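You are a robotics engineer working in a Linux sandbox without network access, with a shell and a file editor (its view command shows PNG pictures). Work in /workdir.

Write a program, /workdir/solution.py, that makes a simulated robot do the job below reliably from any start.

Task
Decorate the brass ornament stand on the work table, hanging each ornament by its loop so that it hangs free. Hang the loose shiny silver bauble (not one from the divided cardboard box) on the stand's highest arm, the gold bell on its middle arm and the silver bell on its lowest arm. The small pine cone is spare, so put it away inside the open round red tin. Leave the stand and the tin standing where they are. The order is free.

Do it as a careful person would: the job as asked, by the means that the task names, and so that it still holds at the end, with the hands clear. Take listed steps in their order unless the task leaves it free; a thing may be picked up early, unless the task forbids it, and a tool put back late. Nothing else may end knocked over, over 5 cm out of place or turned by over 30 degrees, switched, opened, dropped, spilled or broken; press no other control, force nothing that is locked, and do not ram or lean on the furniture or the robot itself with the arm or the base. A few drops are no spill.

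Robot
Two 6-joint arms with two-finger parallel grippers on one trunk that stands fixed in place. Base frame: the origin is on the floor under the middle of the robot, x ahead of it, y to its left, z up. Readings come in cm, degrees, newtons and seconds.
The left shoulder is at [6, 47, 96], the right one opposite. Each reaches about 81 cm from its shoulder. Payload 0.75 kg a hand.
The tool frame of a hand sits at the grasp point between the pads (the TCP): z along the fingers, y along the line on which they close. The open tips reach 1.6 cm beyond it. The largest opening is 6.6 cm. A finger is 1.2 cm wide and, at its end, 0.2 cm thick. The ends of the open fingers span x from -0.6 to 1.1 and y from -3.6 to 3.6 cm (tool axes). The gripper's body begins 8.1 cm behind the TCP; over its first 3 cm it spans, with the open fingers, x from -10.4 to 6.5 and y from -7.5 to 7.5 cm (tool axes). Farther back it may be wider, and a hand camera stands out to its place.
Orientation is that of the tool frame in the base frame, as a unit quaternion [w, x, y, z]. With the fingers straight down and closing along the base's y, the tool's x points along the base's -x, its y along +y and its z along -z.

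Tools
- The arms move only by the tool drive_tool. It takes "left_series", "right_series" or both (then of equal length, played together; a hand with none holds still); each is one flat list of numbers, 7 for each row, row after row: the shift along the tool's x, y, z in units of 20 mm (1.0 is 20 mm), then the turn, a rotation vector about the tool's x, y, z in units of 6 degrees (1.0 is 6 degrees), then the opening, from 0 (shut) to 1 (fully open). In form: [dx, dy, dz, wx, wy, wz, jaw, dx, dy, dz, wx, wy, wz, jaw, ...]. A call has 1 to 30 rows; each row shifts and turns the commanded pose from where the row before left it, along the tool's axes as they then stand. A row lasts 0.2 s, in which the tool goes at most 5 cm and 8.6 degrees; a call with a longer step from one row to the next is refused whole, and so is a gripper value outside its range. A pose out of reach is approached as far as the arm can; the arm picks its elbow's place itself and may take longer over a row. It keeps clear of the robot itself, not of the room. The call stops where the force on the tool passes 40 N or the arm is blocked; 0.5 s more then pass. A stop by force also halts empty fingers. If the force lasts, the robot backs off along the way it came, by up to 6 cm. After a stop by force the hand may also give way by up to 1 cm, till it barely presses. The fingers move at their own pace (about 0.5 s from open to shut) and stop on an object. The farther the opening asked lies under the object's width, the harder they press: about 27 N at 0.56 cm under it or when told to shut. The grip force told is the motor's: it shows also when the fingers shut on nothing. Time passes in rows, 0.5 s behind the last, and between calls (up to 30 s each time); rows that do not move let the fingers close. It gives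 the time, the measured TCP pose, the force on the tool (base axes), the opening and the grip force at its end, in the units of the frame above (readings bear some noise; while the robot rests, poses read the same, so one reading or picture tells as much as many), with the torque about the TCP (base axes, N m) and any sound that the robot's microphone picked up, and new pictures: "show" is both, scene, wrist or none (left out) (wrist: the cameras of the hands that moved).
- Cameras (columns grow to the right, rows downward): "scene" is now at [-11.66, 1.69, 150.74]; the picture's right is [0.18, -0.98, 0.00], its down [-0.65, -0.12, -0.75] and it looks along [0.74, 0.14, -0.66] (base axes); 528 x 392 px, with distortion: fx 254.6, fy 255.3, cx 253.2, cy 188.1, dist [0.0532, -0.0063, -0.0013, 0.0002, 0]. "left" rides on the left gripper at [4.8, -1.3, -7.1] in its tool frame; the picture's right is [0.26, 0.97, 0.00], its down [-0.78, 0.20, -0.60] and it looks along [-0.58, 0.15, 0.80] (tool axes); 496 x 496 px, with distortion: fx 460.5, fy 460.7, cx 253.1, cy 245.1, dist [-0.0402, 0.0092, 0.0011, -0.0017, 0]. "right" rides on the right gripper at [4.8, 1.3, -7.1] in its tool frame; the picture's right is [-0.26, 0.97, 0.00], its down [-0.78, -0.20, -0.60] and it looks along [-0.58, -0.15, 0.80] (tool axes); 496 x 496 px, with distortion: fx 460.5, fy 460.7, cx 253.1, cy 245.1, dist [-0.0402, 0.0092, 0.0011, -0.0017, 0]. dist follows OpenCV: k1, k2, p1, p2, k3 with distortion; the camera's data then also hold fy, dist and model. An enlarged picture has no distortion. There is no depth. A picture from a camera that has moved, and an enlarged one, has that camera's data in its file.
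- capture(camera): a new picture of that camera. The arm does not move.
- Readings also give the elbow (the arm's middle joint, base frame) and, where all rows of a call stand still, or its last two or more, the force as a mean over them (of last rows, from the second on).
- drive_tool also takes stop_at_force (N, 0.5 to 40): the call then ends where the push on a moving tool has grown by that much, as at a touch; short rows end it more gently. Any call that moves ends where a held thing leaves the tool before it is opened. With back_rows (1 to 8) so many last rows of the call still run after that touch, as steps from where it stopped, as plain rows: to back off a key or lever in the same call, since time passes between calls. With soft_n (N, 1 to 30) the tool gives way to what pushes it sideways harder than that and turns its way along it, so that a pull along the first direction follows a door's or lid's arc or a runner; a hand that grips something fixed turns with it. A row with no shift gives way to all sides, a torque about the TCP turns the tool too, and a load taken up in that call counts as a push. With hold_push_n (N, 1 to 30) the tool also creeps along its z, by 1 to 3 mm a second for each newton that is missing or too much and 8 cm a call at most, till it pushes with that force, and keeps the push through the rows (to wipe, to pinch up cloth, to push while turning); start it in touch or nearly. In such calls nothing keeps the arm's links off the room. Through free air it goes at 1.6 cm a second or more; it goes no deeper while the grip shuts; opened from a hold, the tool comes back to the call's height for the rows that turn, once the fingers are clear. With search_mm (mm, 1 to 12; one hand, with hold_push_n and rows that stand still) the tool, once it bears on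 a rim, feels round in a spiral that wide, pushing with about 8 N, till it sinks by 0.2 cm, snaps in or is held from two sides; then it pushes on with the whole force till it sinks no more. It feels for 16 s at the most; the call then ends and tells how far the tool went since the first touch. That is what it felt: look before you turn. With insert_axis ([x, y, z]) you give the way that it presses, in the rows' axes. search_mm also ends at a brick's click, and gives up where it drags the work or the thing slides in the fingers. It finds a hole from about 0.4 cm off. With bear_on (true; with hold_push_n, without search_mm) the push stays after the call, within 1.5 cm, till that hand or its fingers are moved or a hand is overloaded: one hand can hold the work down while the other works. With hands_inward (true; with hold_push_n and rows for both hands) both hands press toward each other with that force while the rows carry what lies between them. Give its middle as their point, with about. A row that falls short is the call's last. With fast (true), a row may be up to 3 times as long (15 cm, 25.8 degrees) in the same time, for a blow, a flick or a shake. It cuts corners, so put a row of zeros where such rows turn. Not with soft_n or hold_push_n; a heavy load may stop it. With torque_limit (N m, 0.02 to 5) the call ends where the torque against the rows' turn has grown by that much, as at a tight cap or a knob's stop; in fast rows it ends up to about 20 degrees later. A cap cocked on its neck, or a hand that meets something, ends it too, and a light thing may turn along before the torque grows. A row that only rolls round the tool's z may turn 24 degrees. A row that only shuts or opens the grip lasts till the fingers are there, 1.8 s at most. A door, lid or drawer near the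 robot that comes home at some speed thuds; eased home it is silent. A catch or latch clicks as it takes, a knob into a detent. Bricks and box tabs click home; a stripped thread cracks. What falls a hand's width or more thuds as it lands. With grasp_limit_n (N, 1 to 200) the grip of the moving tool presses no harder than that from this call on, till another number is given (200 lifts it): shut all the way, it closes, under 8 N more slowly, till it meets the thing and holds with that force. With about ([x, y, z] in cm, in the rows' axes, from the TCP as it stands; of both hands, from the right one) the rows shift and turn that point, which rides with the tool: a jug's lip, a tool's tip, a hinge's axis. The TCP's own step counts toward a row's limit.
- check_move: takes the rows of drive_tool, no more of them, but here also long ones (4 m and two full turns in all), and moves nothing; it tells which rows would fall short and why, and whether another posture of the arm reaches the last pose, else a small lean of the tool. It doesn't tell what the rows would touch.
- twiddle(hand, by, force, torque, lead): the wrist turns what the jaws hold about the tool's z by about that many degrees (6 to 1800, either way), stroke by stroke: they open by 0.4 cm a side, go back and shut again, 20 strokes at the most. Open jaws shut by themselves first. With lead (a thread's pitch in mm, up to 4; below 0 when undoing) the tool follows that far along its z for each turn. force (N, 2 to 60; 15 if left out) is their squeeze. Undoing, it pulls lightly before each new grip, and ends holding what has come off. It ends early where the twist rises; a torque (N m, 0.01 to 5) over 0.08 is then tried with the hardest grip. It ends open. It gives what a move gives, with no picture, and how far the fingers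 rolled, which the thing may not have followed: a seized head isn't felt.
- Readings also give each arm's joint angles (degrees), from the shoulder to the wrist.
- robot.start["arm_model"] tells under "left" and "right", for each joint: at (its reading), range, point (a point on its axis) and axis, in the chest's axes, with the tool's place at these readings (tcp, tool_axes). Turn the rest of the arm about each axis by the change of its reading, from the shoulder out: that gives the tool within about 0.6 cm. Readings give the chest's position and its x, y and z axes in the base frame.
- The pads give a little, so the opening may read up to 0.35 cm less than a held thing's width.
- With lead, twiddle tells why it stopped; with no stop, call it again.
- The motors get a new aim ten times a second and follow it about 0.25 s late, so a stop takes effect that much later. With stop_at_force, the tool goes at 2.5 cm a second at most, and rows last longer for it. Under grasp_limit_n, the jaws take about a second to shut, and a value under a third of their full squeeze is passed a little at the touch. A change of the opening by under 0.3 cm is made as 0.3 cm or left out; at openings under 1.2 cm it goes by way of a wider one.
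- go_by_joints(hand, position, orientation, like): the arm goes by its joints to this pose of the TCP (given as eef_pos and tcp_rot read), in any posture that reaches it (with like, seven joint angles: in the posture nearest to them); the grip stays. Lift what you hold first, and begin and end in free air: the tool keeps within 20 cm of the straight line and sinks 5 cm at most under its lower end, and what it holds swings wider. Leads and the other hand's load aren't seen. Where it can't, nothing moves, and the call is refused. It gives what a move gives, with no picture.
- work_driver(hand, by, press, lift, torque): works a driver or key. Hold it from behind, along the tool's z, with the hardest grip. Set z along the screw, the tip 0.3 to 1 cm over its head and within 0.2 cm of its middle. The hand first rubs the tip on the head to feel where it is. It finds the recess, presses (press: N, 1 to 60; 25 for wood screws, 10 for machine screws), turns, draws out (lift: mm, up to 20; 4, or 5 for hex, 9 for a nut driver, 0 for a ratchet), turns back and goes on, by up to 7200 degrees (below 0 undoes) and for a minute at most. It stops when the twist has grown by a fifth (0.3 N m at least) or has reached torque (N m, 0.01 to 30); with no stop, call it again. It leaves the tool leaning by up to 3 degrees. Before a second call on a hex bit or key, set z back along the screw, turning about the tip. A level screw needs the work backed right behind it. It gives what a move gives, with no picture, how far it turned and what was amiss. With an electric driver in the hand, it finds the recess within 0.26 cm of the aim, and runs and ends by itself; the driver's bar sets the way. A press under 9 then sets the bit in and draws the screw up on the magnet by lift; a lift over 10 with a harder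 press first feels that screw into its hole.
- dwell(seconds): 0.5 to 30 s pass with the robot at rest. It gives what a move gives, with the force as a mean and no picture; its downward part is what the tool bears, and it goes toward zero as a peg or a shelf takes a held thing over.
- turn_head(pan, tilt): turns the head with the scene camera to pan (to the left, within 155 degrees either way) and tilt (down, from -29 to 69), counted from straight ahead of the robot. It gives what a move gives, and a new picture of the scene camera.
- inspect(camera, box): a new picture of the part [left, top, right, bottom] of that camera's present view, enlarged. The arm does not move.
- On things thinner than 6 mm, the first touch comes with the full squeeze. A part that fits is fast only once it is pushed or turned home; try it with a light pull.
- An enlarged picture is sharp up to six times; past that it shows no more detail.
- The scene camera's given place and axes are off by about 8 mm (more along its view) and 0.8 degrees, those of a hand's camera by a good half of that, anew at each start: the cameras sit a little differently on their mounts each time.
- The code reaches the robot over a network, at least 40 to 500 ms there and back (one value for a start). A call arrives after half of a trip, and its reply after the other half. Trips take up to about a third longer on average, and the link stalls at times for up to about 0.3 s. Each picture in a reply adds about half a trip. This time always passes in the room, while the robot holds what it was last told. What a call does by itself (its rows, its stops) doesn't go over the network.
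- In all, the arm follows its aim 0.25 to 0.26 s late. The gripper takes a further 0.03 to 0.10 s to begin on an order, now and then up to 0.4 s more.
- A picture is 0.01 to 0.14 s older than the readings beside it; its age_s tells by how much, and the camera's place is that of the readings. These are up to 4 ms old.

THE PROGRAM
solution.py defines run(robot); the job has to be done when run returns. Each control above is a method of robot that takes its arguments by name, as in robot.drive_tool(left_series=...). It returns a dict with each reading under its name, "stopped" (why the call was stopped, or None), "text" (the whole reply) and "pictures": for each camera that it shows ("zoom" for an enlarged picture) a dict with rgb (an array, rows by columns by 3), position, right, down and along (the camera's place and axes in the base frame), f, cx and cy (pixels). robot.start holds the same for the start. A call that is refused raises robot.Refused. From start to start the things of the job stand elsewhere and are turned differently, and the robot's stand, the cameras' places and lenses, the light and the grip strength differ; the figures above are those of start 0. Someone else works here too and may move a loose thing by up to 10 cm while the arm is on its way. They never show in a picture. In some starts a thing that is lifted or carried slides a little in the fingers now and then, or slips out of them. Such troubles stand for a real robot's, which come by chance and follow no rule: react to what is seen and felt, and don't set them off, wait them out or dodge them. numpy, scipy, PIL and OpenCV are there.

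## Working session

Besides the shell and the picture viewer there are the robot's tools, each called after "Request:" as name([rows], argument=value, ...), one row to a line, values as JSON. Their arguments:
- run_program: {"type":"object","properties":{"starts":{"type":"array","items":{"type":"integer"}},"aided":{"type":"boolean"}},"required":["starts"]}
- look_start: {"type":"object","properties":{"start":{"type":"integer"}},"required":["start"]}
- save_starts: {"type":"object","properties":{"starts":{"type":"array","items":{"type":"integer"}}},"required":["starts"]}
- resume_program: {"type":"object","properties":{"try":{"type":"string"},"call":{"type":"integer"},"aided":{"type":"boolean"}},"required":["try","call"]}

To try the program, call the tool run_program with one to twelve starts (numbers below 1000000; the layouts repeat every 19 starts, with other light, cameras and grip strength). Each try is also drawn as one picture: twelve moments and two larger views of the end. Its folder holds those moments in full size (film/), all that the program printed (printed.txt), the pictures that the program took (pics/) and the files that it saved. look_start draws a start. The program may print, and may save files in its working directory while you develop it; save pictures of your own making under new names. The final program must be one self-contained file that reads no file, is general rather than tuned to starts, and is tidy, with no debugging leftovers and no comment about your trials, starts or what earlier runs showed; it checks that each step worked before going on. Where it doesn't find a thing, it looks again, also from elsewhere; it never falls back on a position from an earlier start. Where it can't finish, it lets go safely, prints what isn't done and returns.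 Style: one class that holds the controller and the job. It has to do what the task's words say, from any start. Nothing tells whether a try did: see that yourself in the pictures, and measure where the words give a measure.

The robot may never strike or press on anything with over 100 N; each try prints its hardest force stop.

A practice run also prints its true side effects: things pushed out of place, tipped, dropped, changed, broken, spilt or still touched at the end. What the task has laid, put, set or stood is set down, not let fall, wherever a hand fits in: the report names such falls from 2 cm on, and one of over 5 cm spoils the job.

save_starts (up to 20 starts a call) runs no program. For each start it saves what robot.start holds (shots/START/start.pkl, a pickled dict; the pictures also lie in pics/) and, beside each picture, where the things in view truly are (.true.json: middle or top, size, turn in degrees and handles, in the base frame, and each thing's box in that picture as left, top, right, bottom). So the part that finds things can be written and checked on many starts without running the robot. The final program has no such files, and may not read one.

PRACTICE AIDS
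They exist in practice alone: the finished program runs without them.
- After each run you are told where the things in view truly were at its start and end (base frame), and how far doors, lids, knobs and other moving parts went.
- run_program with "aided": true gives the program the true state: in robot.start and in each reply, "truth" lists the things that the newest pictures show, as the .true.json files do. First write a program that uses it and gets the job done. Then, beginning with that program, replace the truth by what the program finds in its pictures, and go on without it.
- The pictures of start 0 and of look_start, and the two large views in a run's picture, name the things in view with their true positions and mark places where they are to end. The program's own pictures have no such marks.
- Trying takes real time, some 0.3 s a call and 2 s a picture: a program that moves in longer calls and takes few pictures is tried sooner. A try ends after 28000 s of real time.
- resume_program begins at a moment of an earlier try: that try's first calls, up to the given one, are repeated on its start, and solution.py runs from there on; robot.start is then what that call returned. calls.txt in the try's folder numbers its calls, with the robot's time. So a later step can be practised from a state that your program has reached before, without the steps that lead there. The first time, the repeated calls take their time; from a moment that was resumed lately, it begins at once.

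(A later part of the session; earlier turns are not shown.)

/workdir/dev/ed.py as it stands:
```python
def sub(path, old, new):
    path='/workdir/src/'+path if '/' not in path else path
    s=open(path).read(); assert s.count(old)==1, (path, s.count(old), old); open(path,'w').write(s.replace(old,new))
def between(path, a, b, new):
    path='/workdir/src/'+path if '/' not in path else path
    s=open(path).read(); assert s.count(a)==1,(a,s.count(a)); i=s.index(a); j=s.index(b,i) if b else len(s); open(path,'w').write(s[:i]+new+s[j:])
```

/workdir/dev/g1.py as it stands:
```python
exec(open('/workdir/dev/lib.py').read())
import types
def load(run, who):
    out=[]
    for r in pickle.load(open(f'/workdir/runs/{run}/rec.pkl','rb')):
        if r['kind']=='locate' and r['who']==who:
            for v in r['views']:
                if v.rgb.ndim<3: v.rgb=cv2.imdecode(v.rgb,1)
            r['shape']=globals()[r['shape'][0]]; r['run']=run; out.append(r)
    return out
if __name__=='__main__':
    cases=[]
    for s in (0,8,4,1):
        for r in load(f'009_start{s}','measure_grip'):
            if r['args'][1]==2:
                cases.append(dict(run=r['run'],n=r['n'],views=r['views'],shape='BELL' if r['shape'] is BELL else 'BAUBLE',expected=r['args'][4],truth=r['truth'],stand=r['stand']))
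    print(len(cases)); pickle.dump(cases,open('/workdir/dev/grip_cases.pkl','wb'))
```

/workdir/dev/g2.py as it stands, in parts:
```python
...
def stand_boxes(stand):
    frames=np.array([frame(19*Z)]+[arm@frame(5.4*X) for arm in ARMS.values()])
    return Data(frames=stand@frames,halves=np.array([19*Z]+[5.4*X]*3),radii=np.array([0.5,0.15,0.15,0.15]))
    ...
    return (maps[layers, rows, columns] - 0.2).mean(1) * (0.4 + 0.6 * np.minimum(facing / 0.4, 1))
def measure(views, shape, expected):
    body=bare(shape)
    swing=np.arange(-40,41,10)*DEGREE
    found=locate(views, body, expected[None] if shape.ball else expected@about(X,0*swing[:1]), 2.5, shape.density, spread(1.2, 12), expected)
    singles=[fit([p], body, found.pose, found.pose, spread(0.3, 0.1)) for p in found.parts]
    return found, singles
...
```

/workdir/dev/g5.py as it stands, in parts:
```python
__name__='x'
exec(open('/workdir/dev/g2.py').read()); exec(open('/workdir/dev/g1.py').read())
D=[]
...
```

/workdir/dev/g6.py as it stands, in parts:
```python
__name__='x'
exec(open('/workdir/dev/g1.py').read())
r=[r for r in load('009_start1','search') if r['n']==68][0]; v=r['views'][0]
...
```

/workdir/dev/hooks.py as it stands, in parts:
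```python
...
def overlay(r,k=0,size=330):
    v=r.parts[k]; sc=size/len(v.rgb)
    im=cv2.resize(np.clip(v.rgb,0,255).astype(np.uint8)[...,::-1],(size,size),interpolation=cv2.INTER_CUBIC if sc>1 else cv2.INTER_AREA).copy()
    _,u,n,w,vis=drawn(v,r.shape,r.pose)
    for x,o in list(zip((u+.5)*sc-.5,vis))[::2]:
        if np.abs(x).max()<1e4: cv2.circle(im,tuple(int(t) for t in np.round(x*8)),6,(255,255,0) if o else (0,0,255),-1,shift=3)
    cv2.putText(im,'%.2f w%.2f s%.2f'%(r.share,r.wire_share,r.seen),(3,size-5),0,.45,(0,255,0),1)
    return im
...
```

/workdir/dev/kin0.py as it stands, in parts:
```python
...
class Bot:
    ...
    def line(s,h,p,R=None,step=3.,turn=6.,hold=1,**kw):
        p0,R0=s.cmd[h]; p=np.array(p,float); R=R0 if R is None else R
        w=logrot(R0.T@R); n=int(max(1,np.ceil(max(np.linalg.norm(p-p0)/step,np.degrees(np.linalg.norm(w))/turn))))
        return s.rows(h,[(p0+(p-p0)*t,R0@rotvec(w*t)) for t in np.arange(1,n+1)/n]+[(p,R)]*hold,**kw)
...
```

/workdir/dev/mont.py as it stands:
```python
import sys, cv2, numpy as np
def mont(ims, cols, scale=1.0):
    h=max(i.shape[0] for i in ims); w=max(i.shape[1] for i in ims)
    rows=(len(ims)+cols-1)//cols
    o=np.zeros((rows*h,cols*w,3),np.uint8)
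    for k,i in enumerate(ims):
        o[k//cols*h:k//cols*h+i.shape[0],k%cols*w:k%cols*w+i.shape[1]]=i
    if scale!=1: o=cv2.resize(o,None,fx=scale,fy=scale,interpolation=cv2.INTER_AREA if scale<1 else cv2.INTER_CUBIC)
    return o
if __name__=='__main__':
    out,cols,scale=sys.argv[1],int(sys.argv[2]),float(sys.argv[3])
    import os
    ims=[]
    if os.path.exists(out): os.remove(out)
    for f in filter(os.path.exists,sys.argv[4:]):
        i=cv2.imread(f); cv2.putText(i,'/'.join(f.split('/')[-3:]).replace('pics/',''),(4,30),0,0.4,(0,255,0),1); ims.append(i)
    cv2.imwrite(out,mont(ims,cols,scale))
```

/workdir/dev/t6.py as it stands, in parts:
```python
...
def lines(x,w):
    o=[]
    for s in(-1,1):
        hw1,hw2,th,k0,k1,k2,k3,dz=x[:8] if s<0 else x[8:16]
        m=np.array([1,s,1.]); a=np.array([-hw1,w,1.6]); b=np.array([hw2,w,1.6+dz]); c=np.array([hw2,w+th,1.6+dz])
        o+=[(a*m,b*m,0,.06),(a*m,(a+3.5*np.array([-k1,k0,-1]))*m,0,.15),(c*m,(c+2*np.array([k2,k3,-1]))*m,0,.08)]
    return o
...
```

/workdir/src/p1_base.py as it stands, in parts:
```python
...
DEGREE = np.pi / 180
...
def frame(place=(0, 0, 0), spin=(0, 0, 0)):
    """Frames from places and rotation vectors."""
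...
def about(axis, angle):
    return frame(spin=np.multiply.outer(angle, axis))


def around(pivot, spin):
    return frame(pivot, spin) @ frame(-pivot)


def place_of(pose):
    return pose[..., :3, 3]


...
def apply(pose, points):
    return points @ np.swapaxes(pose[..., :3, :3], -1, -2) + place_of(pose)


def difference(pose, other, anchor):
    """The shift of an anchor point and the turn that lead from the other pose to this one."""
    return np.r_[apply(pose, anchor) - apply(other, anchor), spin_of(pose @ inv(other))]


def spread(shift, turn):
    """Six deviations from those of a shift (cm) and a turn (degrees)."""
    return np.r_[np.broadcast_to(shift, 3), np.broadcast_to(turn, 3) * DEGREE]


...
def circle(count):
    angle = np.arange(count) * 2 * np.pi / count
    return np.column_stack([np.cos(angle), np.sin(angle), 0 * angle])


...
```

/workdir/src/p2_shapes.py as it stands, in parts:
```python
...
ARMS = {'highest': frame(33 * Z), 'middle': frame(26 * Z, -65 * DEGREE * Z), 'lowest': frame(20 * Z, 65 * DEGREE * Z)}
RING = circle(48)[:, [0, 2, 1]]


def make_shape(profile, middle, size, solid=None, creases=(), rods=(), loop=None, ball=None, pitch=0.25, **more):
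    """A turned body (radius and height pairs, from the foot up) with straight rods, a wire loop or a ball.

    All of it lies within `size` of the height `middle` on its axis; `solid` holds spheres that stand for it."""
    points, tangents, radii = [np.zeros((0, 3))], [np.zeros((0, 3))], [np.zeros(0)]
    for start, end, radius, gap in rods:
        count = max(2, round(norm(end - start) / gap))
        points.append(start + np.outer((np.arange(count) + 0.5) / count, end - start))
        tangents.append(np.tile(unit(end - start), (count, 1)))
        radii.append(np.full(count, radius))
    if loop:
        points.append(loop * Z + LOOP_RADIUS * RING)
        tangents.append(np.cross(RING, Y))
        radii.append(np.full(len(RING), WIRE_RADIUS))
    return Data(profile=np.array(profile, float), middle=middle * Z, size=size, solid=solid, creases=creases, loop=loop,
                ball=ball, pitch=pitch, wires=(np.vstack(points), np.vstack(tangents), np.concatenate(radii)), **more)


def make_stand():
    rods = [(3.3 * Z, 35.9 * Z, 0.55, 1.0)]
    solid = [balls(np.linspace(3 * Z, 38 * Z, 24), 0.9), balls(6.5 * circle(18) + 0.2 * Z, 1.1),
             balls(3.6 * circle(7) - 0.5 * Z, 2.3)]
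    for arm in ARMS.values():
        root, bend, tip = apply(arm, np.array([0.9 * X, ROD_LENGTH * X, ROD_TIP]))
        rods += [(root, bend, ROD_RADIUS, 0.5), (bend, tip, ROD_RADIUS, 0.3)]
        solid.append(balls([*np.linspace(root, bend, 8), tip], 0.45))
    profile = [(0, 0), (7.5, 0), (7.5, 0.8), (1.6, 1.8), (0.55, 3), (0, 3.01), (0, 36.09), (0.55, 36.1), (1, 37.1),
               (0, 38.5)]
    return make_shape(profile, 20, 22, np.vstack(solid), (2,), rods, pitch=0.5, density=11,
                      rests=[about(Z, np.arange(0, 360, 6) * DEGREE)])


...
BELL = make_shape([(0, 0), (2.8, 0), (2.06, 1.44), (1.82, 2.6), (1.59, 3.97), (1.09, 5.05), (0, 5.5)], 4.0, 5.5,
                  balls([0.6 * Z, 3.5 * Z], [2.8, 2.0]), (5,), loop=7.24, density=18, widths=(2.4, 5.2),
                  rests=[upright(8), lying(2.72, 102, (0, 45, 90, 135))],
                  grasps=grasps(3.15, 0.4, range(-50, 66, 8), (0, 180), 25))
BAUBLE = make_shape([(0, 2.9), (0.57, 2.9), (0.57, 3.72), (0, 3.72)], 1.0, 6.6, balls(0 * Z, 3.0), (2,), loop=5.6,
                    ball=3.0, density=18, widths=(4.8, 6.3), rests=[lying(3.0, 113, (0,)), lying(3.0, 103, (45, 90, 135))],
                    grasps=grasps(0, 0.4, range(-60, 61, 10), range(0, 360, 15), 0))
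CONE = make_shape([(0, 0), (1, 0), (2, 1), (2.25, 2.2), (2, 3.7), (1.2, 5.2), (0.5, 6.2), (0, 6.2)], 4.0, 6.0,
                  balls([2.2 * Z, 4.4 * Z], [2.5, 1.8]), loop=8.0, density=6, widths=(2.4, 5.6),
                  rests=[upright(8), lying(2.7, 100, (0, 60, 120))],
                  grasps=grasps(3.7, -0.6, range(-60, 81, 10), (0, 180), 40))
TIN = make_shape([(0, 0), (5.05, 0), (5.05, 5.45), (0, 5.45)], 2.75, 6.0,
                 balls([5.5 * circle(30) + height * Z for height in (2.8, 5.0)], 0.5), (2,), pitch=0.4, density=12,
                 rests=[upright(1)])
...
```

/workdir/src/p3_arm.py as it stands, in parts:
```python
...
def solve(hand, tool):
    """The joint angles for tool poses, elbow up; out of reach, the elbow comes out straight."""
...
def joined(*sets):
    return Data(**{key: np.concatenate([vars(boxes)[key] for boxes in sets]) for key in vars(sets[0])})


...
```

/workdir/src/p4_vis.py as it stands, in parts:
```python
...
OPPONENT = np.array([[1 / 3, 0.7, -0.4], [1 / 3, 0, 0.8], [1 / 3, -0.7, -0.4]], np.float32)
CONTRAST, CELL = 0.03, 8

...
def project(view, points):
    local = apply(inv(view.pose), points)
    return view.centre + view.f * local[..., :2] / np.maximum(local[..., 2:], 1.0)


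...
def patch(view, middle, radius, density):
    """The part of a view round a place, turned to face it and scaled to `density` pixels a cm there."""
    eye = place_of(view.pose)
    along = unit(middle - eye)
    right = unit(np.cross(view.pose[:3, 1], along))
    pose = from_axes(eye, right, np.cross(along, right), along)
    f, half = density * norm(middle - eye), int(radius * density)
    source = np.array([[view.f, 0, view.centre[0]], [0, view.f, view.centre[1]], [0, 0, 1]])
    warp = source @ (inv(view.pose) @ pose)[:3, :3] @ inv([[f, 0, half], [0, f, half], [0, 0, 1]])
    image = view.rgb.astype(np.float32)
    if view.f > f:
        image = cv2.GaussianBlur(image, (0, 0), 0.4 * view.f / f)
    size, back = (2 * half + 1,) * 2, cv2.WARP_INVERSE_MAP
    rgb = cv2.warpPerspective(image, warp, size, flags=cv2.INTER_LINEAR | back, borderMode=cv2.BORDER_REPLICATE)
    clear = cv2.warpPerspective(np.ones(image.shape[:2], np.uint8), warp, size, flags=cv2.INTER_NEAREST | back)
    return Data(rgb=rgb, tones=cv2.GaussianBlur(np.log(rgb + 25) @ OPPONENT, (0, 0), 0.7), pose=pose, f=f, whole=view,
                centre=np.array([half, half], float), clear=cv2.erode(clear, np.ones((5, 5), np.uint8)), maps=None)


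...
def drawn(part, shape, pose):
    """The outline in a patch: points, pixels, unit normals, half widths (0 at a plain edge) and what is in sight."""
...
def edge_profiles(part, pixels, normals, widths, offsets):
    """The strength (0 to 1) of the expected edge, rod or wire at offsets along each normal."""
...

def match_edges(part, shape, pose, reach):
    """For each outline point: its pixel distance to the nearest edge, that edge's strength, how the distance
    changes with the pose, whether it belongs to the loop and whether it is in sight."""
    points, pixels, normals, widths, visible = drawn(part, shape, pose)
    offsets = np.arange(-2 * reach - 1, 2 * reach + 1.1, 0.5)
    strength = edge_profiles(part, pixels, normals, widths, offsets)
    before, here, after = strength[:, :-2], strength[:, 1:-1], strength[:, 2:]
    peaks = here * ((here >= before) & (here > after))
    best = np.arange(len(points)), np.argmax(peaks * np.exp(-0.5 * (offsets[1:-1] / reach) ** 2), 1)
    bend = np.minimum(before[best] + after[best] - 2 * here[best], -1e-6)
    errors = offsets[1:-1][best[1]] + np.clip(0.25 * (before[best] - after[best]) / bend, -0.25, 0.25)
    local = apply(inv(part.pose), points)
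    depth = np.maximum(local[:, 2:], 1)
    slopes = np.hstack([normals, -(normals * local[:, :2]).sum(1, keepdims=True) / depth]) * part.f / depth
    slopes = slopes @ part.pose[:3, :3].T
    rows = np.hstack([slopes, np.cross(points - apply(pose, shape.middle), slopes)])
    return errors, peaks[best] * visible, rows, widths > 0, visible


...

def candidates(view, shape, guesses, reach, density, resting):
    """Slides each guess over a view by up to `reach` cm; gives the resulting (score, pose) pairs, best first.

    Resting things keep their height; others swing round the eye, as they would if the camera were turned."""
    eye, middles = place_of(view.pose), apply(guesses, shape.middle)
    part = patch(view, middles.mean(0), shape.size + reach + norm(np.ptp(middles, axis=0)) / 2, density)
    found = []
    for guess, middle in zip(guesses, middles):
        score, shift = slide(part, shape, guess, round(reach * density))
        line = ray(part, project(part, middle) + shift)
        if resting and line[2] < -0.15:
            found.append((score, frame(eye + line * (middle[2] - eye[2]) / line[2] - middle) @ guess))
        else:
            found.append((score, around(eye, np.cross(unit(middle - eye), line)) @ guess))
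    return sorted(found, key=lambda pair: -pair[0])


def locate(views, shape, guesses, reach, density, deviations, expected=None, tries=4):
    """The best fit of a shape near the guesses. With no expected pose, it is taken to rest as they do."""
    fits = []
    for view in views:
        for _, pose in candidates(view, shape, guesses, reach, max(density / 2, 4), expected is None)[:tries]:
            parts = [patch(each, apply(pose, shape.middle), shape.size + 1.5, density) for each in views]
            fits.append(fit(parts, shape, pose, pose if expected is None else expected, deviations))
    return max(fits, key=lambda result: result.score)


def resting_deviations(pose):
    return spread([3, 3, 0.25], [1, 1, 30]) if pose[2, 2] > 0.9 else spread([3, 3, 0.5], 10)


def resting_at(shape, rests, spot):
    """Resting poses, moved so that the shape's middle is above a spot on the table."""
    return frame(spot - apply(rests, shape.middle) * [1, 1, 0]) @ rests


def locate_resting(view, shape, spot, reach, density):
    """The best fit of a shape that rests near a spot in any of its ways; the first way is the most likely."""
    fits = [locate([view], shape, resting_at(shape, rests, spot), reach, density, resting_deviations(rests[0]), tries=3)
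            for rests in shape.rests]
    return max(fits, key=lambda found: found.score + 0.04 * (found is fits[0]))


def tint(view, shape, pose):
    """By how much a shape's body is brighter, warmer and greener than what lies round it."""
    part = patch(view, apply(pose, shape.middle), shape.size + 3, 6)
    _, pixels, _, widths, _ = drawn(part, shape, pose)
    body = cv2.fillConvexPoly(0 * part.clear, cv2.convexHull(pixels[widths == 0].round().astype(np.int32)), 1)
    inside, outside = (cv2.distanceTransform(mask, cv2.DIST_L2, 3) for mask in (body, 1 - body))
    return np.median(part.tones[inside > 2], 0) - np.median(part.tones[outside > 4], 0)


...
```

```bash
cd /workdir; R=runs/009_start0; python3 dev/mont.py v/a.jpg 4 1.0 $R/o041_0* $R/o042_0* $R/o043_0* $R/o087_0* $R/o088_0* runs/009_start4/o045_0* runs/009_start4/o046_0* runs/009_start4/o047_0*
```

```text
(no output)
```

View /workdir/v/a.jpg

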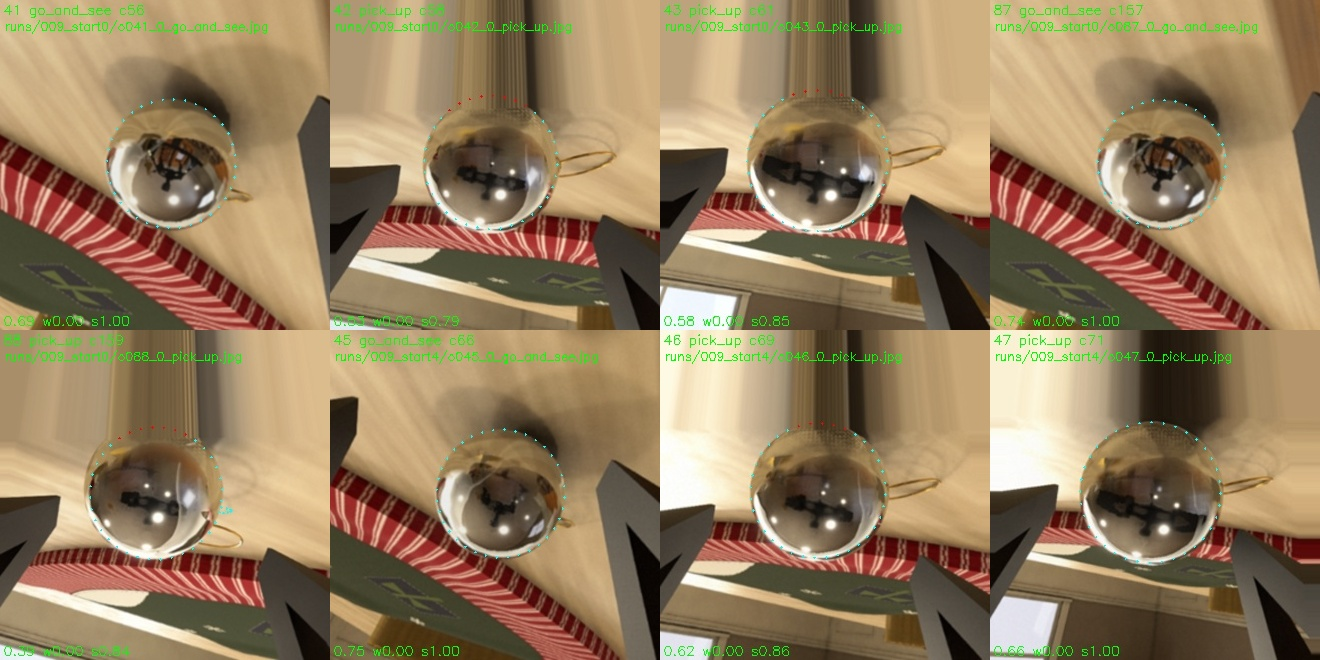

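```bash
cd /workdir; cat > dev/g7.py <<'EOF'
__name__='x'
exec(open('/workdir/dev/g1.py').read())
ims=[]
for s in (0,8,4,1):
    R=[r for r in load(f'009_start{s}','search') if r['shape'] is TIN and r['pose'] is not None]
    for r in (R[0],R[-1]):
        v=r['views'][0]; p=patch(v,apply(r['pose'],4*Z),9,12)
        im=np.clip(p.rgb,0,255).astype(np.uint8)[...,::-1]
        rim=project(p,apply(r['pose'],4.6*circle(24)+5.4*Z)); m=cv2.fillConvexPoly(0*p.clear,rim.round().astype(np.int32),1)>0
        t=p.tones[m]; print(s,np.percentile(t[:,2],[10,50,70,80,90,97]).round(2),np.percentile(t[:,1],[3,10,20,50]).round(2),'table',np.median(p.tones[~m],0))
        ims.append(cv2.resize(im,(260,260)))
cv2.imwrite('v/a.jpg',np.vstack([np.hstack(ims[i::2]) for i in (0,1)]))
EOF
timeout 200 python3 dev/g7.py
```

```text
0 [-0.61 -0.48 -0.39 -0.36 -0.35 -0.33] [0.59 0.6  0.64 0.84] table [5.31 0.2  0.04]
0 [-0.56 -0.28 -0.    0.01  0.02  0.06] [0.21 0.24 0.27 0.53] table [5.31 0.2  0.04]
8 [-0.59 -0.49 -0.4  -0.37 -0.36 -0.34] [0.6  0.62 0.65 0.87] table [5.33 0.29 0.04]
8 [-0.55 -0.33 -0.05 -0.    0.01  0.03] [0.25 0.3  0.35 0.59] table [5.33 0.29 0.04]
4 [-0.6  -0.51 -0.41 -0.37 -0.34 -0.33] [0.58 0.6  0.65 0.9 ] table [5.19 0.3  0.04]
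4 [-0.58 -0.34 -0.11 -0.01  0.01  0.03] [0.25 0.31 0.37 0.61] table [5.18 0.3  0.04]
1 [-0.53 -0.43 -0.35 -0.32 -0.3  -0.29] [0.52 0.54 0.56 0.78] table [5.19 0.33 0.06]
1 [-0.49 -0.26 -0.05  0.01  0.03  0.08] [0.3  0.33 0.38 0.49] table [5.19 0.33 0.06]
```

View /workdir/v/a.jpg

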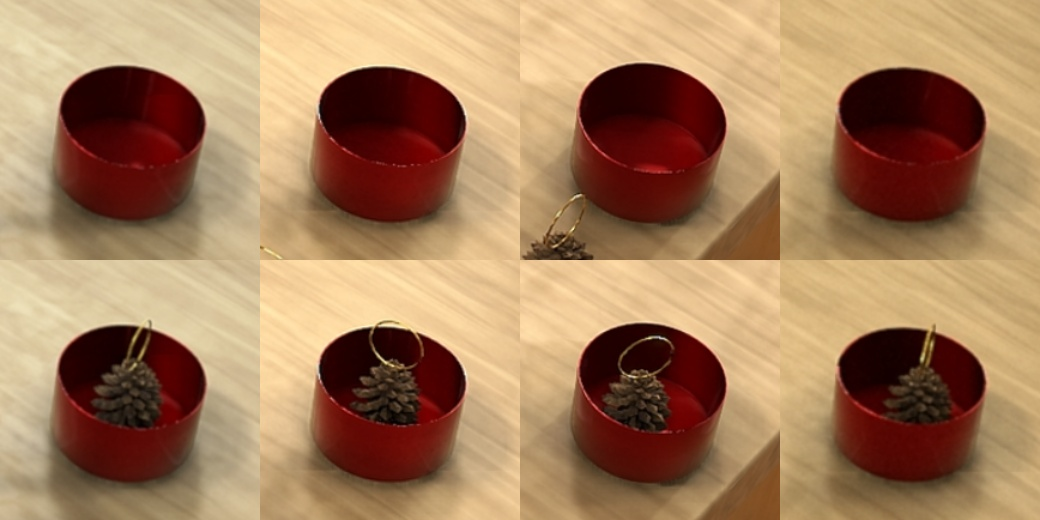

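```bash
cd /workdir; cp -r src src_v2; python3 - <<'EOF'
import sys; sys.path.insert(0,'/workdir/dev')
from ed import *
sub('p4_vis.py','CONTRAST, CELL = 0.03, 8','CONTRAST, CELL, SLACK = 0.03, 8, 0.15')
sub('p4_vis.py',"centre=np.array([half, half], float), clear=cv2.erode(clear, np.ones((5, 5), np.uint8)), maps=None)",
 "centre=np.array([half, half], float), clear=cv2.erode(clear, np.ones((5, 5), np.uint8)), maps=None,\n                lines=None)")
between('p4_vis.py','def match_edges(','def candidates(','''def openness(part, poses):
    """What a loop's match is worth: one that is seen edge on fits any straight line."""
    return np.minimum(0.4 + 2 * np.abs(poses[..., :3, 1] @ part.pose[:3, 2]), 1)


def loop_scores(part, shape, poses):
    """How well the loop lies on thin lines in a patch, for each of many poses."""
    span, across = np.arange(len(part.tones)) - part.centre[0], circle(16)[:8, :2]
    along = across[:, ::-1] * [1, -1]
    if part.lines is None:
        maps = [edge_profiles(part, part.centre + np.outer(span, tangent), np.tile(normal, (len(span), 1)),
                              np.ones(len(span)), span) for normal, tangent in zip(across, along)]
        maps = [np.clip(2.5 * cv2.dilate(layer, np.ones((1, 3), np.uint8)) - 0.5, 0, 1) for layer in maps]
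        part.lines = np.array([layer - cv2.blur(layer, (21, 5)) for layer in maps])
    pixels = project(part, apply(poses, shape.wires[0][::2, None, None]).squeeze(1) if False else
                     shape.wires[0][::2] @ poses[:, :3, :3].swapaxes(1, 2) + place_of(poses)[:, None]) - part.centre
    sides = np.roll(pixels, -1, 1) - np.roll(pixels, 1, 1)
    layers = np.round(np.arctan2(sides[..., 0], -sides[..., 1]) * 8 / np.pi).astype(int) % 8
    rows, columns = (np.clip((pixels * axes[layers]).sum(-1) + len(span) / 2, 0, len(span) - 1).astype(int)
                     for axes in (along, across))
    return part.lines[layers, rows, columns].mean(1) * openness(part, poses)


def match_edges(part, shape, pose, reach):
    """For each outline point: its pixel distance to the nearest edge, that edge's strength, how the distance
    changes with the pose, whether it belongs to a wire, and what it is worth (nothing where it is out of sight)."""
    points, pixels, normals, widths, visible = drawn(part, shape, pose)
    offsets = np.arange(-2 * reach - 1, 2 * reach + 1.1, 0.5)
    strength = edge_profiles(part, pixels, normals, widths, offsets)
    before, here, after = strength[:, :-2], strength[:, 1:-1], strength[:, 2:]
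    peaks = here * ((here >= before) & (here > after))
    best = np.arange(len(points)), np.argmax(peaks * np.exp(-0.5 * (offsets[1:-1] / reach) ** 2), 1)
    bend = np.minimum(before[best] + after[best] - 2 * here[best], -1e-6)
    errors = offsets[1:-1][best[1]] + np.clip(0.25 * (before[best] - after[best]) / bend, -0.25, 0.25)
    local = apply(inv(part.pose), points)
    depth = np.maximum(local[:, 2:], 1)
    slopes = np.hstack([normals, -(normals * local[:, :2]).sum(1, keepdims=True) / depth]) * part.f / depth
    slopes = slopes @ part.pose[:3, :3].T
    rows = np.hstack([slopes, np.cross(points - apply(pose, shape.middle), slopes)])
    worth = visible * np.where(widths > 0, openness(part, pose) if shape.loop else 1, 1)
    return errors, peaks[best] * visible, rows, widths > 0, worth


def fit(parts, shape, pose, expected, deviations):
    """Draws a pose onto the edges in one or two patches, held to an expected one by six deviations (shift, turn).
    The second patch may be out of line with the first by a little slack.

    Gives the pose, its covariance, a score, the share of the outline that is in sight, and the shares of the
    outline and of the wires in sight that lie on edges."""
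    weight, slack = np.diag(np.r_[deviations, [SLACK] * 3] ** -2), np.zeros(3)
    for reach in (6, 4, 3, 2, 1.5, 1.2, 1.2):
        matches = [match_edges(part, shape, frame(index * slack) @ pose, reach) for index, part in enumerate(parts)]
        errors, strength, rows, wire, worth = (np.concatenate(column) for column in zip(*matches))
        rows = np.hstack([rows, rows[:, :3] * (np.arange(len(rows)) >= len(matches[0][0]))[:, None]])
        strayed, step = np.r_[difference(pose, expected, shape.middle), slack], np.zeros(9)
        for _ in range(4):
            weights = strength ** 2 / (1 + ((errors - rows @ step) / (0.45 * reach)) ** 2) ** 2
            normal = rows.T @ (rows * weights[:, None]) + weight
            step = np.linalg.solve(normal, rows.T @ (weights * errors) - weight @ strayed)
        pose, slack = frame(step[:3]) @ around(apply(pose, shape.middle), step[3:6]) @ pose, slack + step[6:]
    support = worth * np.clip(strength * 2.5 - 0.5, 0, 1) * np.exp(-0.5 * (errors / 0.8) ** 2)
    count = np.sum(~wire) + len(parts) * len(shape.wires[0])
    return Data(pose=pose, covariance=inv(normal)[:6, :6], parts=parts, shape=shape, seen=np.mean(worth > 0),
                share=support.sum() / (worth.sum() + 5), wire_share=support[wire].sum() / (worth[wire].sum() + 3),
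                score=(support - 0.2 * worth).sum() / count - 0.004 * strayed @ weight @ strayed)


def turn_loop(found, expected, deviations):
    """Tries a fit's loop in the directions that the body's outline does not tell apart; gives the best fit."""
    leans = found.pose @ found.shape.leans
    if expected is None:
        leans = leans[np.abs(leans[:, 2, 2] - found.pose[2, 2]) < 0.15]
    else:
        leans = leans[leans[:, :3, 2] @ found.pose[:3, 2] > 0.4]
    poses = (leans[:, None] @ about(Z, np.arange(-90, 90, 10) * DEGREE)).reshape(-1, 4, 4)

    def turns(pose):
        return np.arccos(np.clip(np.einsum('...ij,ij', poses[:, :3, :3], pose[:3, :3]) / 2 - 0.5, -1, 1))

    scores, fits = sum(loop_scores(part, found.shape, poses) for part in found.parts) - 0.05 * turns(found.pose), []
    for _ in range(3):
        pose = poses[np.argmax(scores)]
        scores[turns(pose) < 15 * DEGREE] = -np.inf
        fits.append(fit(found.parts, found.shape, pose, pose if expected is None else expected, deviations))
    return max(fits + [found], key=lambda each: each.score + 0.02 * (each is found))


''')
sub('p4_vis.py',"""    pixels = project(part, apply(poses, shape.wires[0][::2, None, None]).squeeze(1) if False else
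                     shape.wires[0][::2] @ poses[:, :3, :3].swapaxes(1, 2) + place_of(poses)[:, None]) - part.centre
""","""    pixels = project(part, shape.wires[0][::2] @ poses[:, :3, :3].swapaxes(1, 2) + poses[:, None, :3, 3]) - part.centre
""")
sub('p4_vis.py',"""    return max(fits, key=lambda result: result.score)
""","""    found = max(fits, key=lambda each: each.score)
    return turn_loop(found, expected, deviations) if shape.loop and found.share > 0.25 else found
""")
between('p4_vis.py','def locate_resting(','def tint(','''def locate_resting(view, shape, spot, reach, density, last=None):
    """The best fit of a shape that rests near a spot in any of its ways. Most likely, it rests as in its last pose,
    or else in its first way."""
    ways = shape.rests if last is None else [frame(-spot[2] * Z) @ last[None]] + shape.rests
    fits = [locate([view], shape, resting_at(shape, rests, spot), reach, density, resting_deviations(rests[0]), tries=2)
            for rests in ways]
    return fits[np.argmax([found.score - 0.04 * index for index, found in enumerate(fits)])]


''')
sub('p2_shapes.py',"ball=ball, pitch=pitch, wires=","ball=ball, pitch=pitch, leans=LEANS if ball else frame()[None],\n                wires=")
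sub('p2_shapes.py',"RING = circle(48)[:, [0, 2, 1]]\n","""RING = circle(48)[:, [0, 2, 1]]
LEANS = np.vstack([frame(spin=tilt * circle(1 + int(105 * np.sin(tilt)))) for tilt in np.arange(0, np.pi, 0.06)])
""")
sub('p2_shapes.py',"""    return make_shape(profile, 20, 22, np.vstack(solid), (2,), rods, pitch=0.5, density=11,
""","""    boxes = Data(frames=np.array([frame(19 * Z)] + [arm @ frame(5.4 * X) for arm in ARMS.values()]),
                 halves=np.array([19 * Z] + [5.4 * X] * 3), radii=np.array([0.5, 0.15, 0.15, 0.15]))
    return make_shape(profile, 20, 22, np.vstack(solid), (2,), rods, pitch=0.5, density=11, boxes=boxes,
""")
EOF
cat > dev/g3.py <<'EOF'
__name__='x'
exec(open('/workdir/dev/g2.py').read())
for c in cases:
    shape=globals()[c['shape']]
    for v in c['views']: v.boxes=joined(v.boxes,stand_boxes(c['stand']))
    t=time.time(); E=c['expected']
    f=locate(c['views'],shape,E[None],2.5,shape.density,spread(1.2,25 if shape.ball else 12),E)
    ws=np.array([loop_scores(p,shape,f.pose[None])[0] for p in f.parts])
    d=difference(f.pose,E,shape.loop*Z)
    print(c['run'][-1],c['n'],c['shape'][:3],'%.2f w%.2f sc%.2f'%(f.share,f.wire_share,f.score),ws,(d[:3]@E[:3,:3]).round(1),np.degrees(d[3:]@E[:3,:3]).round())
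    for k in range(len(f.parts)):
        im=overlay(f,k,220); cv2.putText(im,'%s %d'%(c['run'][-1],c['n']),(3,14),0,.45,(0,255,0),1); cv2.imwrite('/workdir/v/g_%s_%03d_%d.jpg'%(c['run'][-1],c['n'],k),im)
EOF
time timeout 500 python3 dev/g3.py | sed -E 's/  +/ /g; s/\.([] ])/\1/g; s/0\././g'
```

```text
0 32 BEL .58 w.44 sc.19 [.25 .21] [-.4 -.2 .1] [ 2 -1 -5]
0 34 BEL .69 w.82 sc.17 [.29 .16] [ .1 -.1 -.3] [-2 4 -1]
0 46 BAU .62 w.50 sc.33 [.37 .14] [ 1.8 .2 -.5] [ -3 16 -12]
0 49 BAU .68 w.72 sc.38 [.6 .29] [ 2.5 -.3 -.5] [ -1 24 -14]
0 52 BAU .65 w.63 sc.34 [.37 .26] [ 2.5 -.4 -.8] [ -1 23 -14]
0 55 BAU .67 w.76 sc.40 [.61 .31] [ 2.3 -.3 -.6] [ 0 25 -14]
0 67 BEL .60 w.76 sc.31 [.55 .56] [-.1 .1 0 ] [-0 1 -1]
0 69 BEL .55 w.82 sc.24 [.56 .5 ] [-0 -0 -0] [-0 -1 0]
0 98 BAU .64 w.60 sc.33 [.32 .04] [ 1.5 2 -2.4] [-15 7 -1]
0 100 BAU .73 w.74 sc.33 [.46 .09] [ .7 -.4 -.6] [ 2 3 -0]
0 102 BAU .69 w.69 sc.41 [.53] [ .5 -.4 -.5] [3 2 1]
8 32 BEL .64 w.77 sc.29 [.42 .45] [ .3 -.3 .4] [ 2 -1 -4]
8 34 BEL .61 w.73 sc.23 [.29 .38] [-.1 .1 -.1] [ 1 0 -1]
8 37 BEL .60 w.81 sc.29 [.43 .4 ] [.1 0 .1] [ 1 -0 -1]
8 39 BEL .62 w.73 sc.24 [.29 .33] [-.1 .1 -.2] [-2 0 0]
8 51 BAU .73 w.82 sc.47 [.47 .47] [ 1.7 -.4 -.1] [ 3 18 -9]
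8 54 BAU .75 w.86 sc.47 [.6 .5] [ 1.7 -.6 -0 ] [ 4 19 -8]
8 57 BAU .48 w.51 sc.25 [ .67 -.06] [ 1.1 -.9 .1] [ 1 4 -6]
8 60 BAU .69 w.75 sc.43 [.51 .35] [ 1.6 -.5 -.1] [ 3 19 -8]
8 72 BEL .69 w.82 sc.41 [.44] [ .5 -.2 .1] [-0 0 -7]
8 74 BEL .63 w.68 sc.34 [.42] [ .1 -.1 .1] [-1 -0 0]
8 114 BAU .74 w.73 sc.34 [.29 .33] [ .5 .6 -.3] [ -5 9 -13]
8 116 BAU .74 w.73 sc.34 [.42 .46] [ .9 -.2 -0 ] [ 3 12 -1]
8 118 BAU .71 w.73 sc.30 [.38 .39] [-.2 .1 -.1] [-0 -1 1]
8 120 BAU .78 w.83 sc.39 [.65] [-.2 .1 -0 ] [-1 -1 0]
4 32 BEL .57 w.56 sc.18 [.2 .19] [-.2 .2 .3] [-3 1 -2]
4 35 BEL .58 w.84 sc.23 [.45 .32] [-.3 .3 .1] [-1 -1 -0]
4 38 BEL .62 w.61 sc.20 [.43 .18] [.1 0 0 ] [0 2 3]
4 50 BAU .69 w.66 sc.41 [.35 .42] [ 2.3 -.6 -.5] [ 1 27 -14]
4 53 BAU .70 w.78 sc.44 [.63 .34] [ 1.8 -.2 -.3] [ 0 26 -14]
4 56 BAU .74 w.83 sc.48 [.66 .4 ] [ 1.9 -.3 -.4] [ 0 25 -14]
4 59 BAU .59 w.55 sc.34 [.32 .31] [ 1.9 -.4 -.6] [ 0 25 -15]
4 71 BEL .62 w.57 sc.25 [.38 .15] [ .4 .1 -0 ] [-1 4 0]
4 73 BEL .56 w.57 sc.22 [.35 .47] [-0 .1 0 ] [-1 -0 3]
4 96 BAU .70 w.66 sc.37 [.31 .36] [ .1 .2 -.1] [-3 1 -9]
4 98 BAU .62 w.68 sc.37 [.59] [ .2 -.2 .1] [1 0 3]
1 32 BEL .57 w.71 sc.25 [.38 .02] [-.7 -.1 -.8] [-1 -1 -0]
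1 34 BEL .54 w.61 sc.24 [.44 .06] [-.1 -.4 -.5] [ 4 1 -1]
1 36 BEL .54 w.47 sc.21 [.28 .08] [ .1 -.2 .3] [ 2 -1 -3]
1 39 BEL .54 w.68 sc.23 [.48 .22] [ .1 -.1 -0 ] [-1 -1 0]
1 42 BEL .49 w.41 sc.18 [.12 .19] [0 .1 .3] [-3 -1 1]
1 45 BEL .58 w.46 sc.22 [.14 .2 ] [-0 -.1 .3] [-2 -1 0]
1 48 BEL .56 w.61 sc.26 [.41 .18] [ .1 -.2 -0 ] [-2 -1 -0]
1 89 BEL .50 w.53 sc.14 [.08 .43] [ .1 .1 -.4] [-1 0 1]
real	0m56.845s
user	0m50.310s
sys	0m3.221s
```

```bash
cd /workdir; python3 - <<'EOF'
import sys; sys.path.insert(0,'/workdir/dev')
from ed import *
sub('p4_vis.py',"parts=parts, shape=shape, seen=np.mean(worth > 0),","parts=parts, shape=shape, slack=slack, seen=np.mean(worth > 0),")
sub('p4_vis.py',"""    scores, fits = sum(loop_scores(part, found.shape, poses) for part in found.parts) - 0.05 * turns(found.pose), []
    for _ in range(3):
""","""    scores, fits = -0.05 * turns(found.pose), []
    for index, part in enumerate(found.parts):
        scores += loop_scores(part, found.shape, frame(index * found.slack) @ poses)
    for _ in range(2 + len(found.parts)):
""")
EOF
cat dev/s5.py; cat > dev/s6.py <<'EOF'
# rivals: scores of every shape and way at every ornament's true spot, in head mosaics
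__name__='x'
exec(open('/workdir/dev/g1.py').read())
S={'gold bell':BELL,'silver bell':BELL,'silver bauble':BAUBLE,'pine cone':CONE}
for s in sys.argv[1:]:
    R=[r for r in load(s,'search') if r['shape'] is TIN and r['views'][0].camera=='scene']; r=R[min(1,len(R)-1)]; v=r['views'][0]; T=r['truth']
    corr=r['stand']@inv(T['stand'])
    for n,sh in S.items():
        P=corr@T[n]; spot=np.r_[apply(P,sh.middle)[:2],r['stand'][2,3]]; out=''
        for shape,nm in ((BELL,'B'),(BAUBLE,'O'),(CONE,'C')):
            for k,rests in enumerate(shape.rests):
                f=locate([v], shape, resting_at(shape, rests, spot), 2.5, min(shape.density,10), resting_deviations(rests[0]), tries=2)
                out+=' %s%d %.2f/%.2f'%(nm,k,f.share,f.score)
                if shape is sh and k==0: e=' err %.1f yaw %.0f tint %s'%(norm(place_of(f.pose)-place_of(P)),np.degrees(np.arccos(min(1,abs(f.pose[:3,0]@P[:3,0])))),tint(v,sh,f.pose))
        print(s[-1],n[-6:],out,e)
EOF
time timeout 550 python3 dev/s6.py 009_start{0,8,4,1} | sed -E 's/  +/ /g; s/0\././g'
```

```text
exec(open('dev/lib.py').read())
def cells(height):
    x,y=grid(range(24,90,CELL),range(-48,49,CELL)); p=np.column_stack([x,y,height+0*x])
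    return p[np.min([norm(p-shoulder(h),axis=1) for h in OTHER],0)<86]
for s in map(int,sys.argv[1:]):
    r=pickle.load(open(f'runs/008_start{s}/mosaic.pkl','rb')); v=r['view']; v.rgb=cv2.imdecode(v.rgb,1); T=true_poses(r['truth']); t=time.time()
    r=search(v,STAND,cells(76),STAND.rests[0][::15],lambda p:True)
    o=['%d %.0fs %.2f %s'%(s,time.time()-t,r.share,(difference(r.pose,T['stand'],0*Z)*[1,1,1,57,57,57])[[0,1,2,5]].round(1))]; z=r.pose[2,3]; C=r.pose@inv(T['stand'])
    for n,S,a,lo,hi in THINGS:
        t=time.time(); r=search(v,S,cells(z),S.rests[0],lambda p:(lambda c:((c>lo)&(c<hi)).all())(tint(v,S,p)))
        o.append(n[:3]+n[-3:]+(' NONE' if r is None else ' %.0fs %.2f e%.1f y%.0f z%.1f'%(time.time()-t,r.share,norm(place_of(C@T[n])-place_of(r.pose)),np.degrees(np.arccos(min(1,abs(r.pose[:3,1]@(C@T[n])[:3,1])))),r.pose[2,2])))
    print(' | '.join(o),flush=True)
0 d bell B0 .62/.44 B1 .58/.38 O0 .34/.13 O1 .44/.17 C0 .48/.30 C1 .50/.28 err .1 yaw 1 tint [-.74 .48 .11]
0 r bell B0 .74/.55 B1 .63/.41 O0 .41/.21 O1 .39/.19 C0 .43/.24 C1 .61/.33 err .2 yaw 1 tint [-.3 .04 -.01]
0 bauble B0 .32/.13 B1 .58/.34 O0 .74/.46 O1 .55/.37 C0 .51/.33 C1 .46/.24 err .3 yaw 1 tint [-.19 -.11 -.02]
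0 e cone B0 .51/.32 B1 .43/.19 O0 .34/.13 O1 .42/.21 C0 .77/.59 C1 .76/.52 err .2 yaw 0 tint [-.95 .02 -.04]
8 d bell B0 .72/.54 B1 .51/.26 O0 .32/.11 O1 .39/.15 C0 .53/.34 C1 .57/.35 err .7 yaw 1 tint [-.68 .43 .12]
8 r bell B0 .69/.51 B1 .63/.42 O0 .37/.15 O1 .52/.31 C0 .46/.28 C1 .54/.28 err .2 yaw 0 tint [-.3 .02 -.01]
8 bauble B0 .46/.23 B1 .65/.41 O0 .76/.46 O1 .61/.43 C0 .48/.27 C1 .65/.39 err .2 yaw 1 tint [-.14 -.14 -.03]
8 e cone B0 .53/.34 B1 .46/.25 O0 .38/.14 O1 .47/.27 C0 .74/.57 C1 .74/.43 err .1 yaw 1 tint [-.98 -.01 -.04]
4 d bell B0 .74/.56 B1 .53/.32 O0 .38/.15 O1 .42/.17 C0 .53/.35 C1 .53/.29 err .1 yaw 0 tint [-.7 .45 .12]
4 r bell B0 .65/.40 B1 .64/.36 O0 .35/.13 O1 .44/.19 C0 .53/.34 C1 .51/.31 err .1 yaw 2 tint [-.39 .05 . ]
4 bauble B0 .34/.13 B1 .51/.29 O0 .73/.36 O1 .74/.38 C0 .42/.23 C1 .53/.30 err .1 yaw 25 tint [-.14 -.12 -.03]
4 e cone B0 .58/.39 B1 .41/.21 O0 .38/.15 O1 .50/.28 C0 .79/.62 C1 .75/.53 err .1 yaw 0 tint [-.82 -.02 -.04]
1 d bell B0 .72/.54 B1 .51/.26 O0 .37/.13 O1 .39/.13 C0 .52/.33 C1 .50/.25 err .1 yaw 1 tint [-.54 .39 .11]
1 r bell B0 .60/.42 B1 .60/.39 O0 .41/.19 O1 .43/.20 C0 .47/.28 C1 .50/.30 err .2 yaw 0 tint [-.29 .02 -.01]
1 bauble B0 .34/.15 B1 .61/.34 O0 .73/.44 O1 .69/.43 C0 .42/.23 C1 .72/.43 err .7 yaw 1 tint [-.15 -.13 -.03]
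1 e cone B0 .52/.34 B1 .45/.24 O0 .36/.14 O1 .44/.22 C0 .77/.60 C1 .76/.54 err .1 yaw 1 tint [-.99 -. -.04]
real	0m42.635s
user	0m40.117s
sys	0m0.402s
```

```bash
cd /workdir; f() { awk -v a=$2 -v b=$3 '$1>=a && $1<=b' runs/$1/log.txt | grep -vE "learn" | sed -E 's/  +/ /g; s/\.([] ])/\1/g; s/\[ /[/g; s/ \]/]/g' | cut -c1-260; }; f 009_start1 578 606.5 | head -20;  f 009_start1 606.6 607 | head -8; R=runs/009_start1; ls $R/o17* | head; python3 dev/mont.py v/a.jpg 3 1.0 $R/o160_0* $R/o161_0* $R/o164_0* 
```

```text
 578.6 c188 follow left 0.8 dq [0.4 2.3 -2.4 -0.3 -0.3 1] err [0.07 -0.04 0.08 0.61 -0.37 -0.91] tcp [0.07 -0.01 0.06] w 6.55
 578.6 c189 locate 161 pick_up BELL share 0.68 wire 0.76 seen 0.80 n 1 d [-0.1 0.1 -0 0.1 -0 0.1]
 582.0 c190 follow left 0.8 dq [1.8 8.8 -12.1 -7.3 -0.1 9.5] err [-0.15 -0.01 -0.16 -0.31 -0.02 0.06] tcp [0.14 0.17 0.09] w 6.55
 585.2 c191 jaw left 0 -> 3.64 12.5
 587.8 c192 follow left 1.5 dq [0 -7.9 1.2 -12.3 3.5 13.6] err [0.04 -0.01 0.17 0.36 -0.38 -0.27] tcp [0.03 0.01 -0.04] w 3.64
 587.8 c192 hang left gold bell
 591.4 c194 STOPPED drive_tool stopped in row 7 (left hand): the held thing left the tool; the commanded pose is now the measured one | clock: 591.4 left_eef_pos: [69.8, 22.78, 90.19] left_tcp_rot: [0.444, 0.458, 0.757, -0.138] left_wrist_force: [3.3, -1.7, 0.
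 591.4 c194 !! follow the left arm stopped: stopped in row 7 (left hand): the held thing left the tool; the commanded pose is now the measured one
 591.4 c194 !! travel the left arm stopped: stopped in row 7 (left hand): the held thing left the tool; the commanded pose is now the measured one
 591.4 c194 !! hang the left arm stopped: stopped in row 7 (left hand): the held thing left the tool; the commanded pose is now the measured one
 591.4 c194 !! handle the left arm stopped: stopped in row 7 (left hand): the held thing left the tool; the commanded pose is now the measured one
 591.4 c194 let_go left gold bell
 593.6 c195 jaw left 6.6 -> 6.6 0.0
 599.8 c196 follow left 4.0 dq [-37.7 -72.2 21.8 -58.2 60.5 89.2] err [-3.38 -1.32 0.68 2.36 0.06 -1.45] tcp [-0.88 0.37 0.25] w 6.60
 606.6 c198 follow right 4.0 dq [-48.1 -64.4 24 -60.7 32.9 67.9] err [-0.46 -0.75 0.1 0.5 0.08 0.4] tcp [-0.36 0.12 0.28] w 6.58
 606.6 c202 locate 164 search TIN share 0.78 wire 0.00 seen 1.00 n 1 scene spots 1 at [67.97 -15.88 75.79] axis [0 -0.01 1] tint [-1.36 0.39 -0.35]
 606.6 c202 locate 165 search BELL share 0.59 wire 0.40 seen 1.00 n 1 scene spots 101 at [67.83 14.39 78.52] axis [-0.24 -0.95 -0.22] tint [-0.64 0.38 0.1]
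 606.6 c202 locate 166 search BAUBLE share 0.74 wire 0.86 seen 1.00 n 1 scene spots 1 at [75.42 26.75 78.58] axis [0.66 0.65 -0.38] tint [-0.2 -0.13 -0.03]
 606.6 c202 locate 167 search CONE share 0.53 wire 0.44 seen 1.00 n 1 scene spots 1 at [35.48 -3.77 78.52] axis [0.98 -0.16 -0.15] tint [-0.61 0.06 -0.03]
 606.6 c202 surveyed [('tin', 'err 0.1'), ('gold bell', 'err 9.3'), ('silver bauble', 'err 0.7'), ('pine cone', 'err 33.9')]
 606.6 c202 handle silver bauble
 606.6 c202 !! plan no grasp leads to its place
runs/009_start1/o170_0_search.jpg
runs/009_start1/o171_0_search.jpg
runs/009_start1/o172_0_search.jpg
runs/009_start1/o173_0_learn_from_stand.jpg
runs/009_start1/o174_0_search.jpg
runs/009_start1/o175_0_search.jpg
runs/009_start1/o176_0_search.jpg
runs/009_start1/o178_0_search.jpg
runs/009_start1/o179_0_learn_from_stand.jpg
```

View /workdir/v/a.jpg

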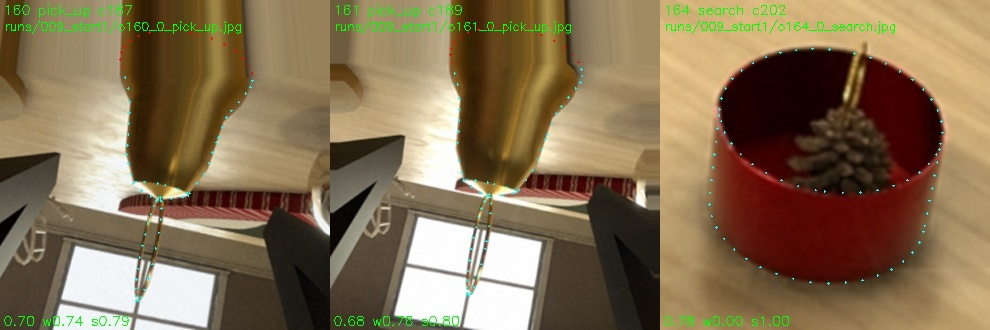

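```bash
cd /workdir; R=runs/009_start1; ls $R/film | tail -3; python3 dev/mont.py v/a.jpg 2 1.0 $R/o165_0* $R/o170_0*; python3 - <<'EOF'
import cv2,glob
a=cv2.imread('/workdir/v/a.jpg'); f=sorted(glob.glob('/workdir/runs/009_start1/film/*'))
b=cv2.imread(f[-1]); print(b.shape,f[-1]); s=660/b.shape[1]; b=cv2.resize(b,None,fx=s,fy=s); cv2.imwrite('/workdir/v/a.jpg',cv2.vconcat([a,b]))
EOF
```

```text
09_479s.png
10_600s.png
11_733s.png
(400, 640, 3) /workdir/runs/009_start1/film/11_733s.png
```

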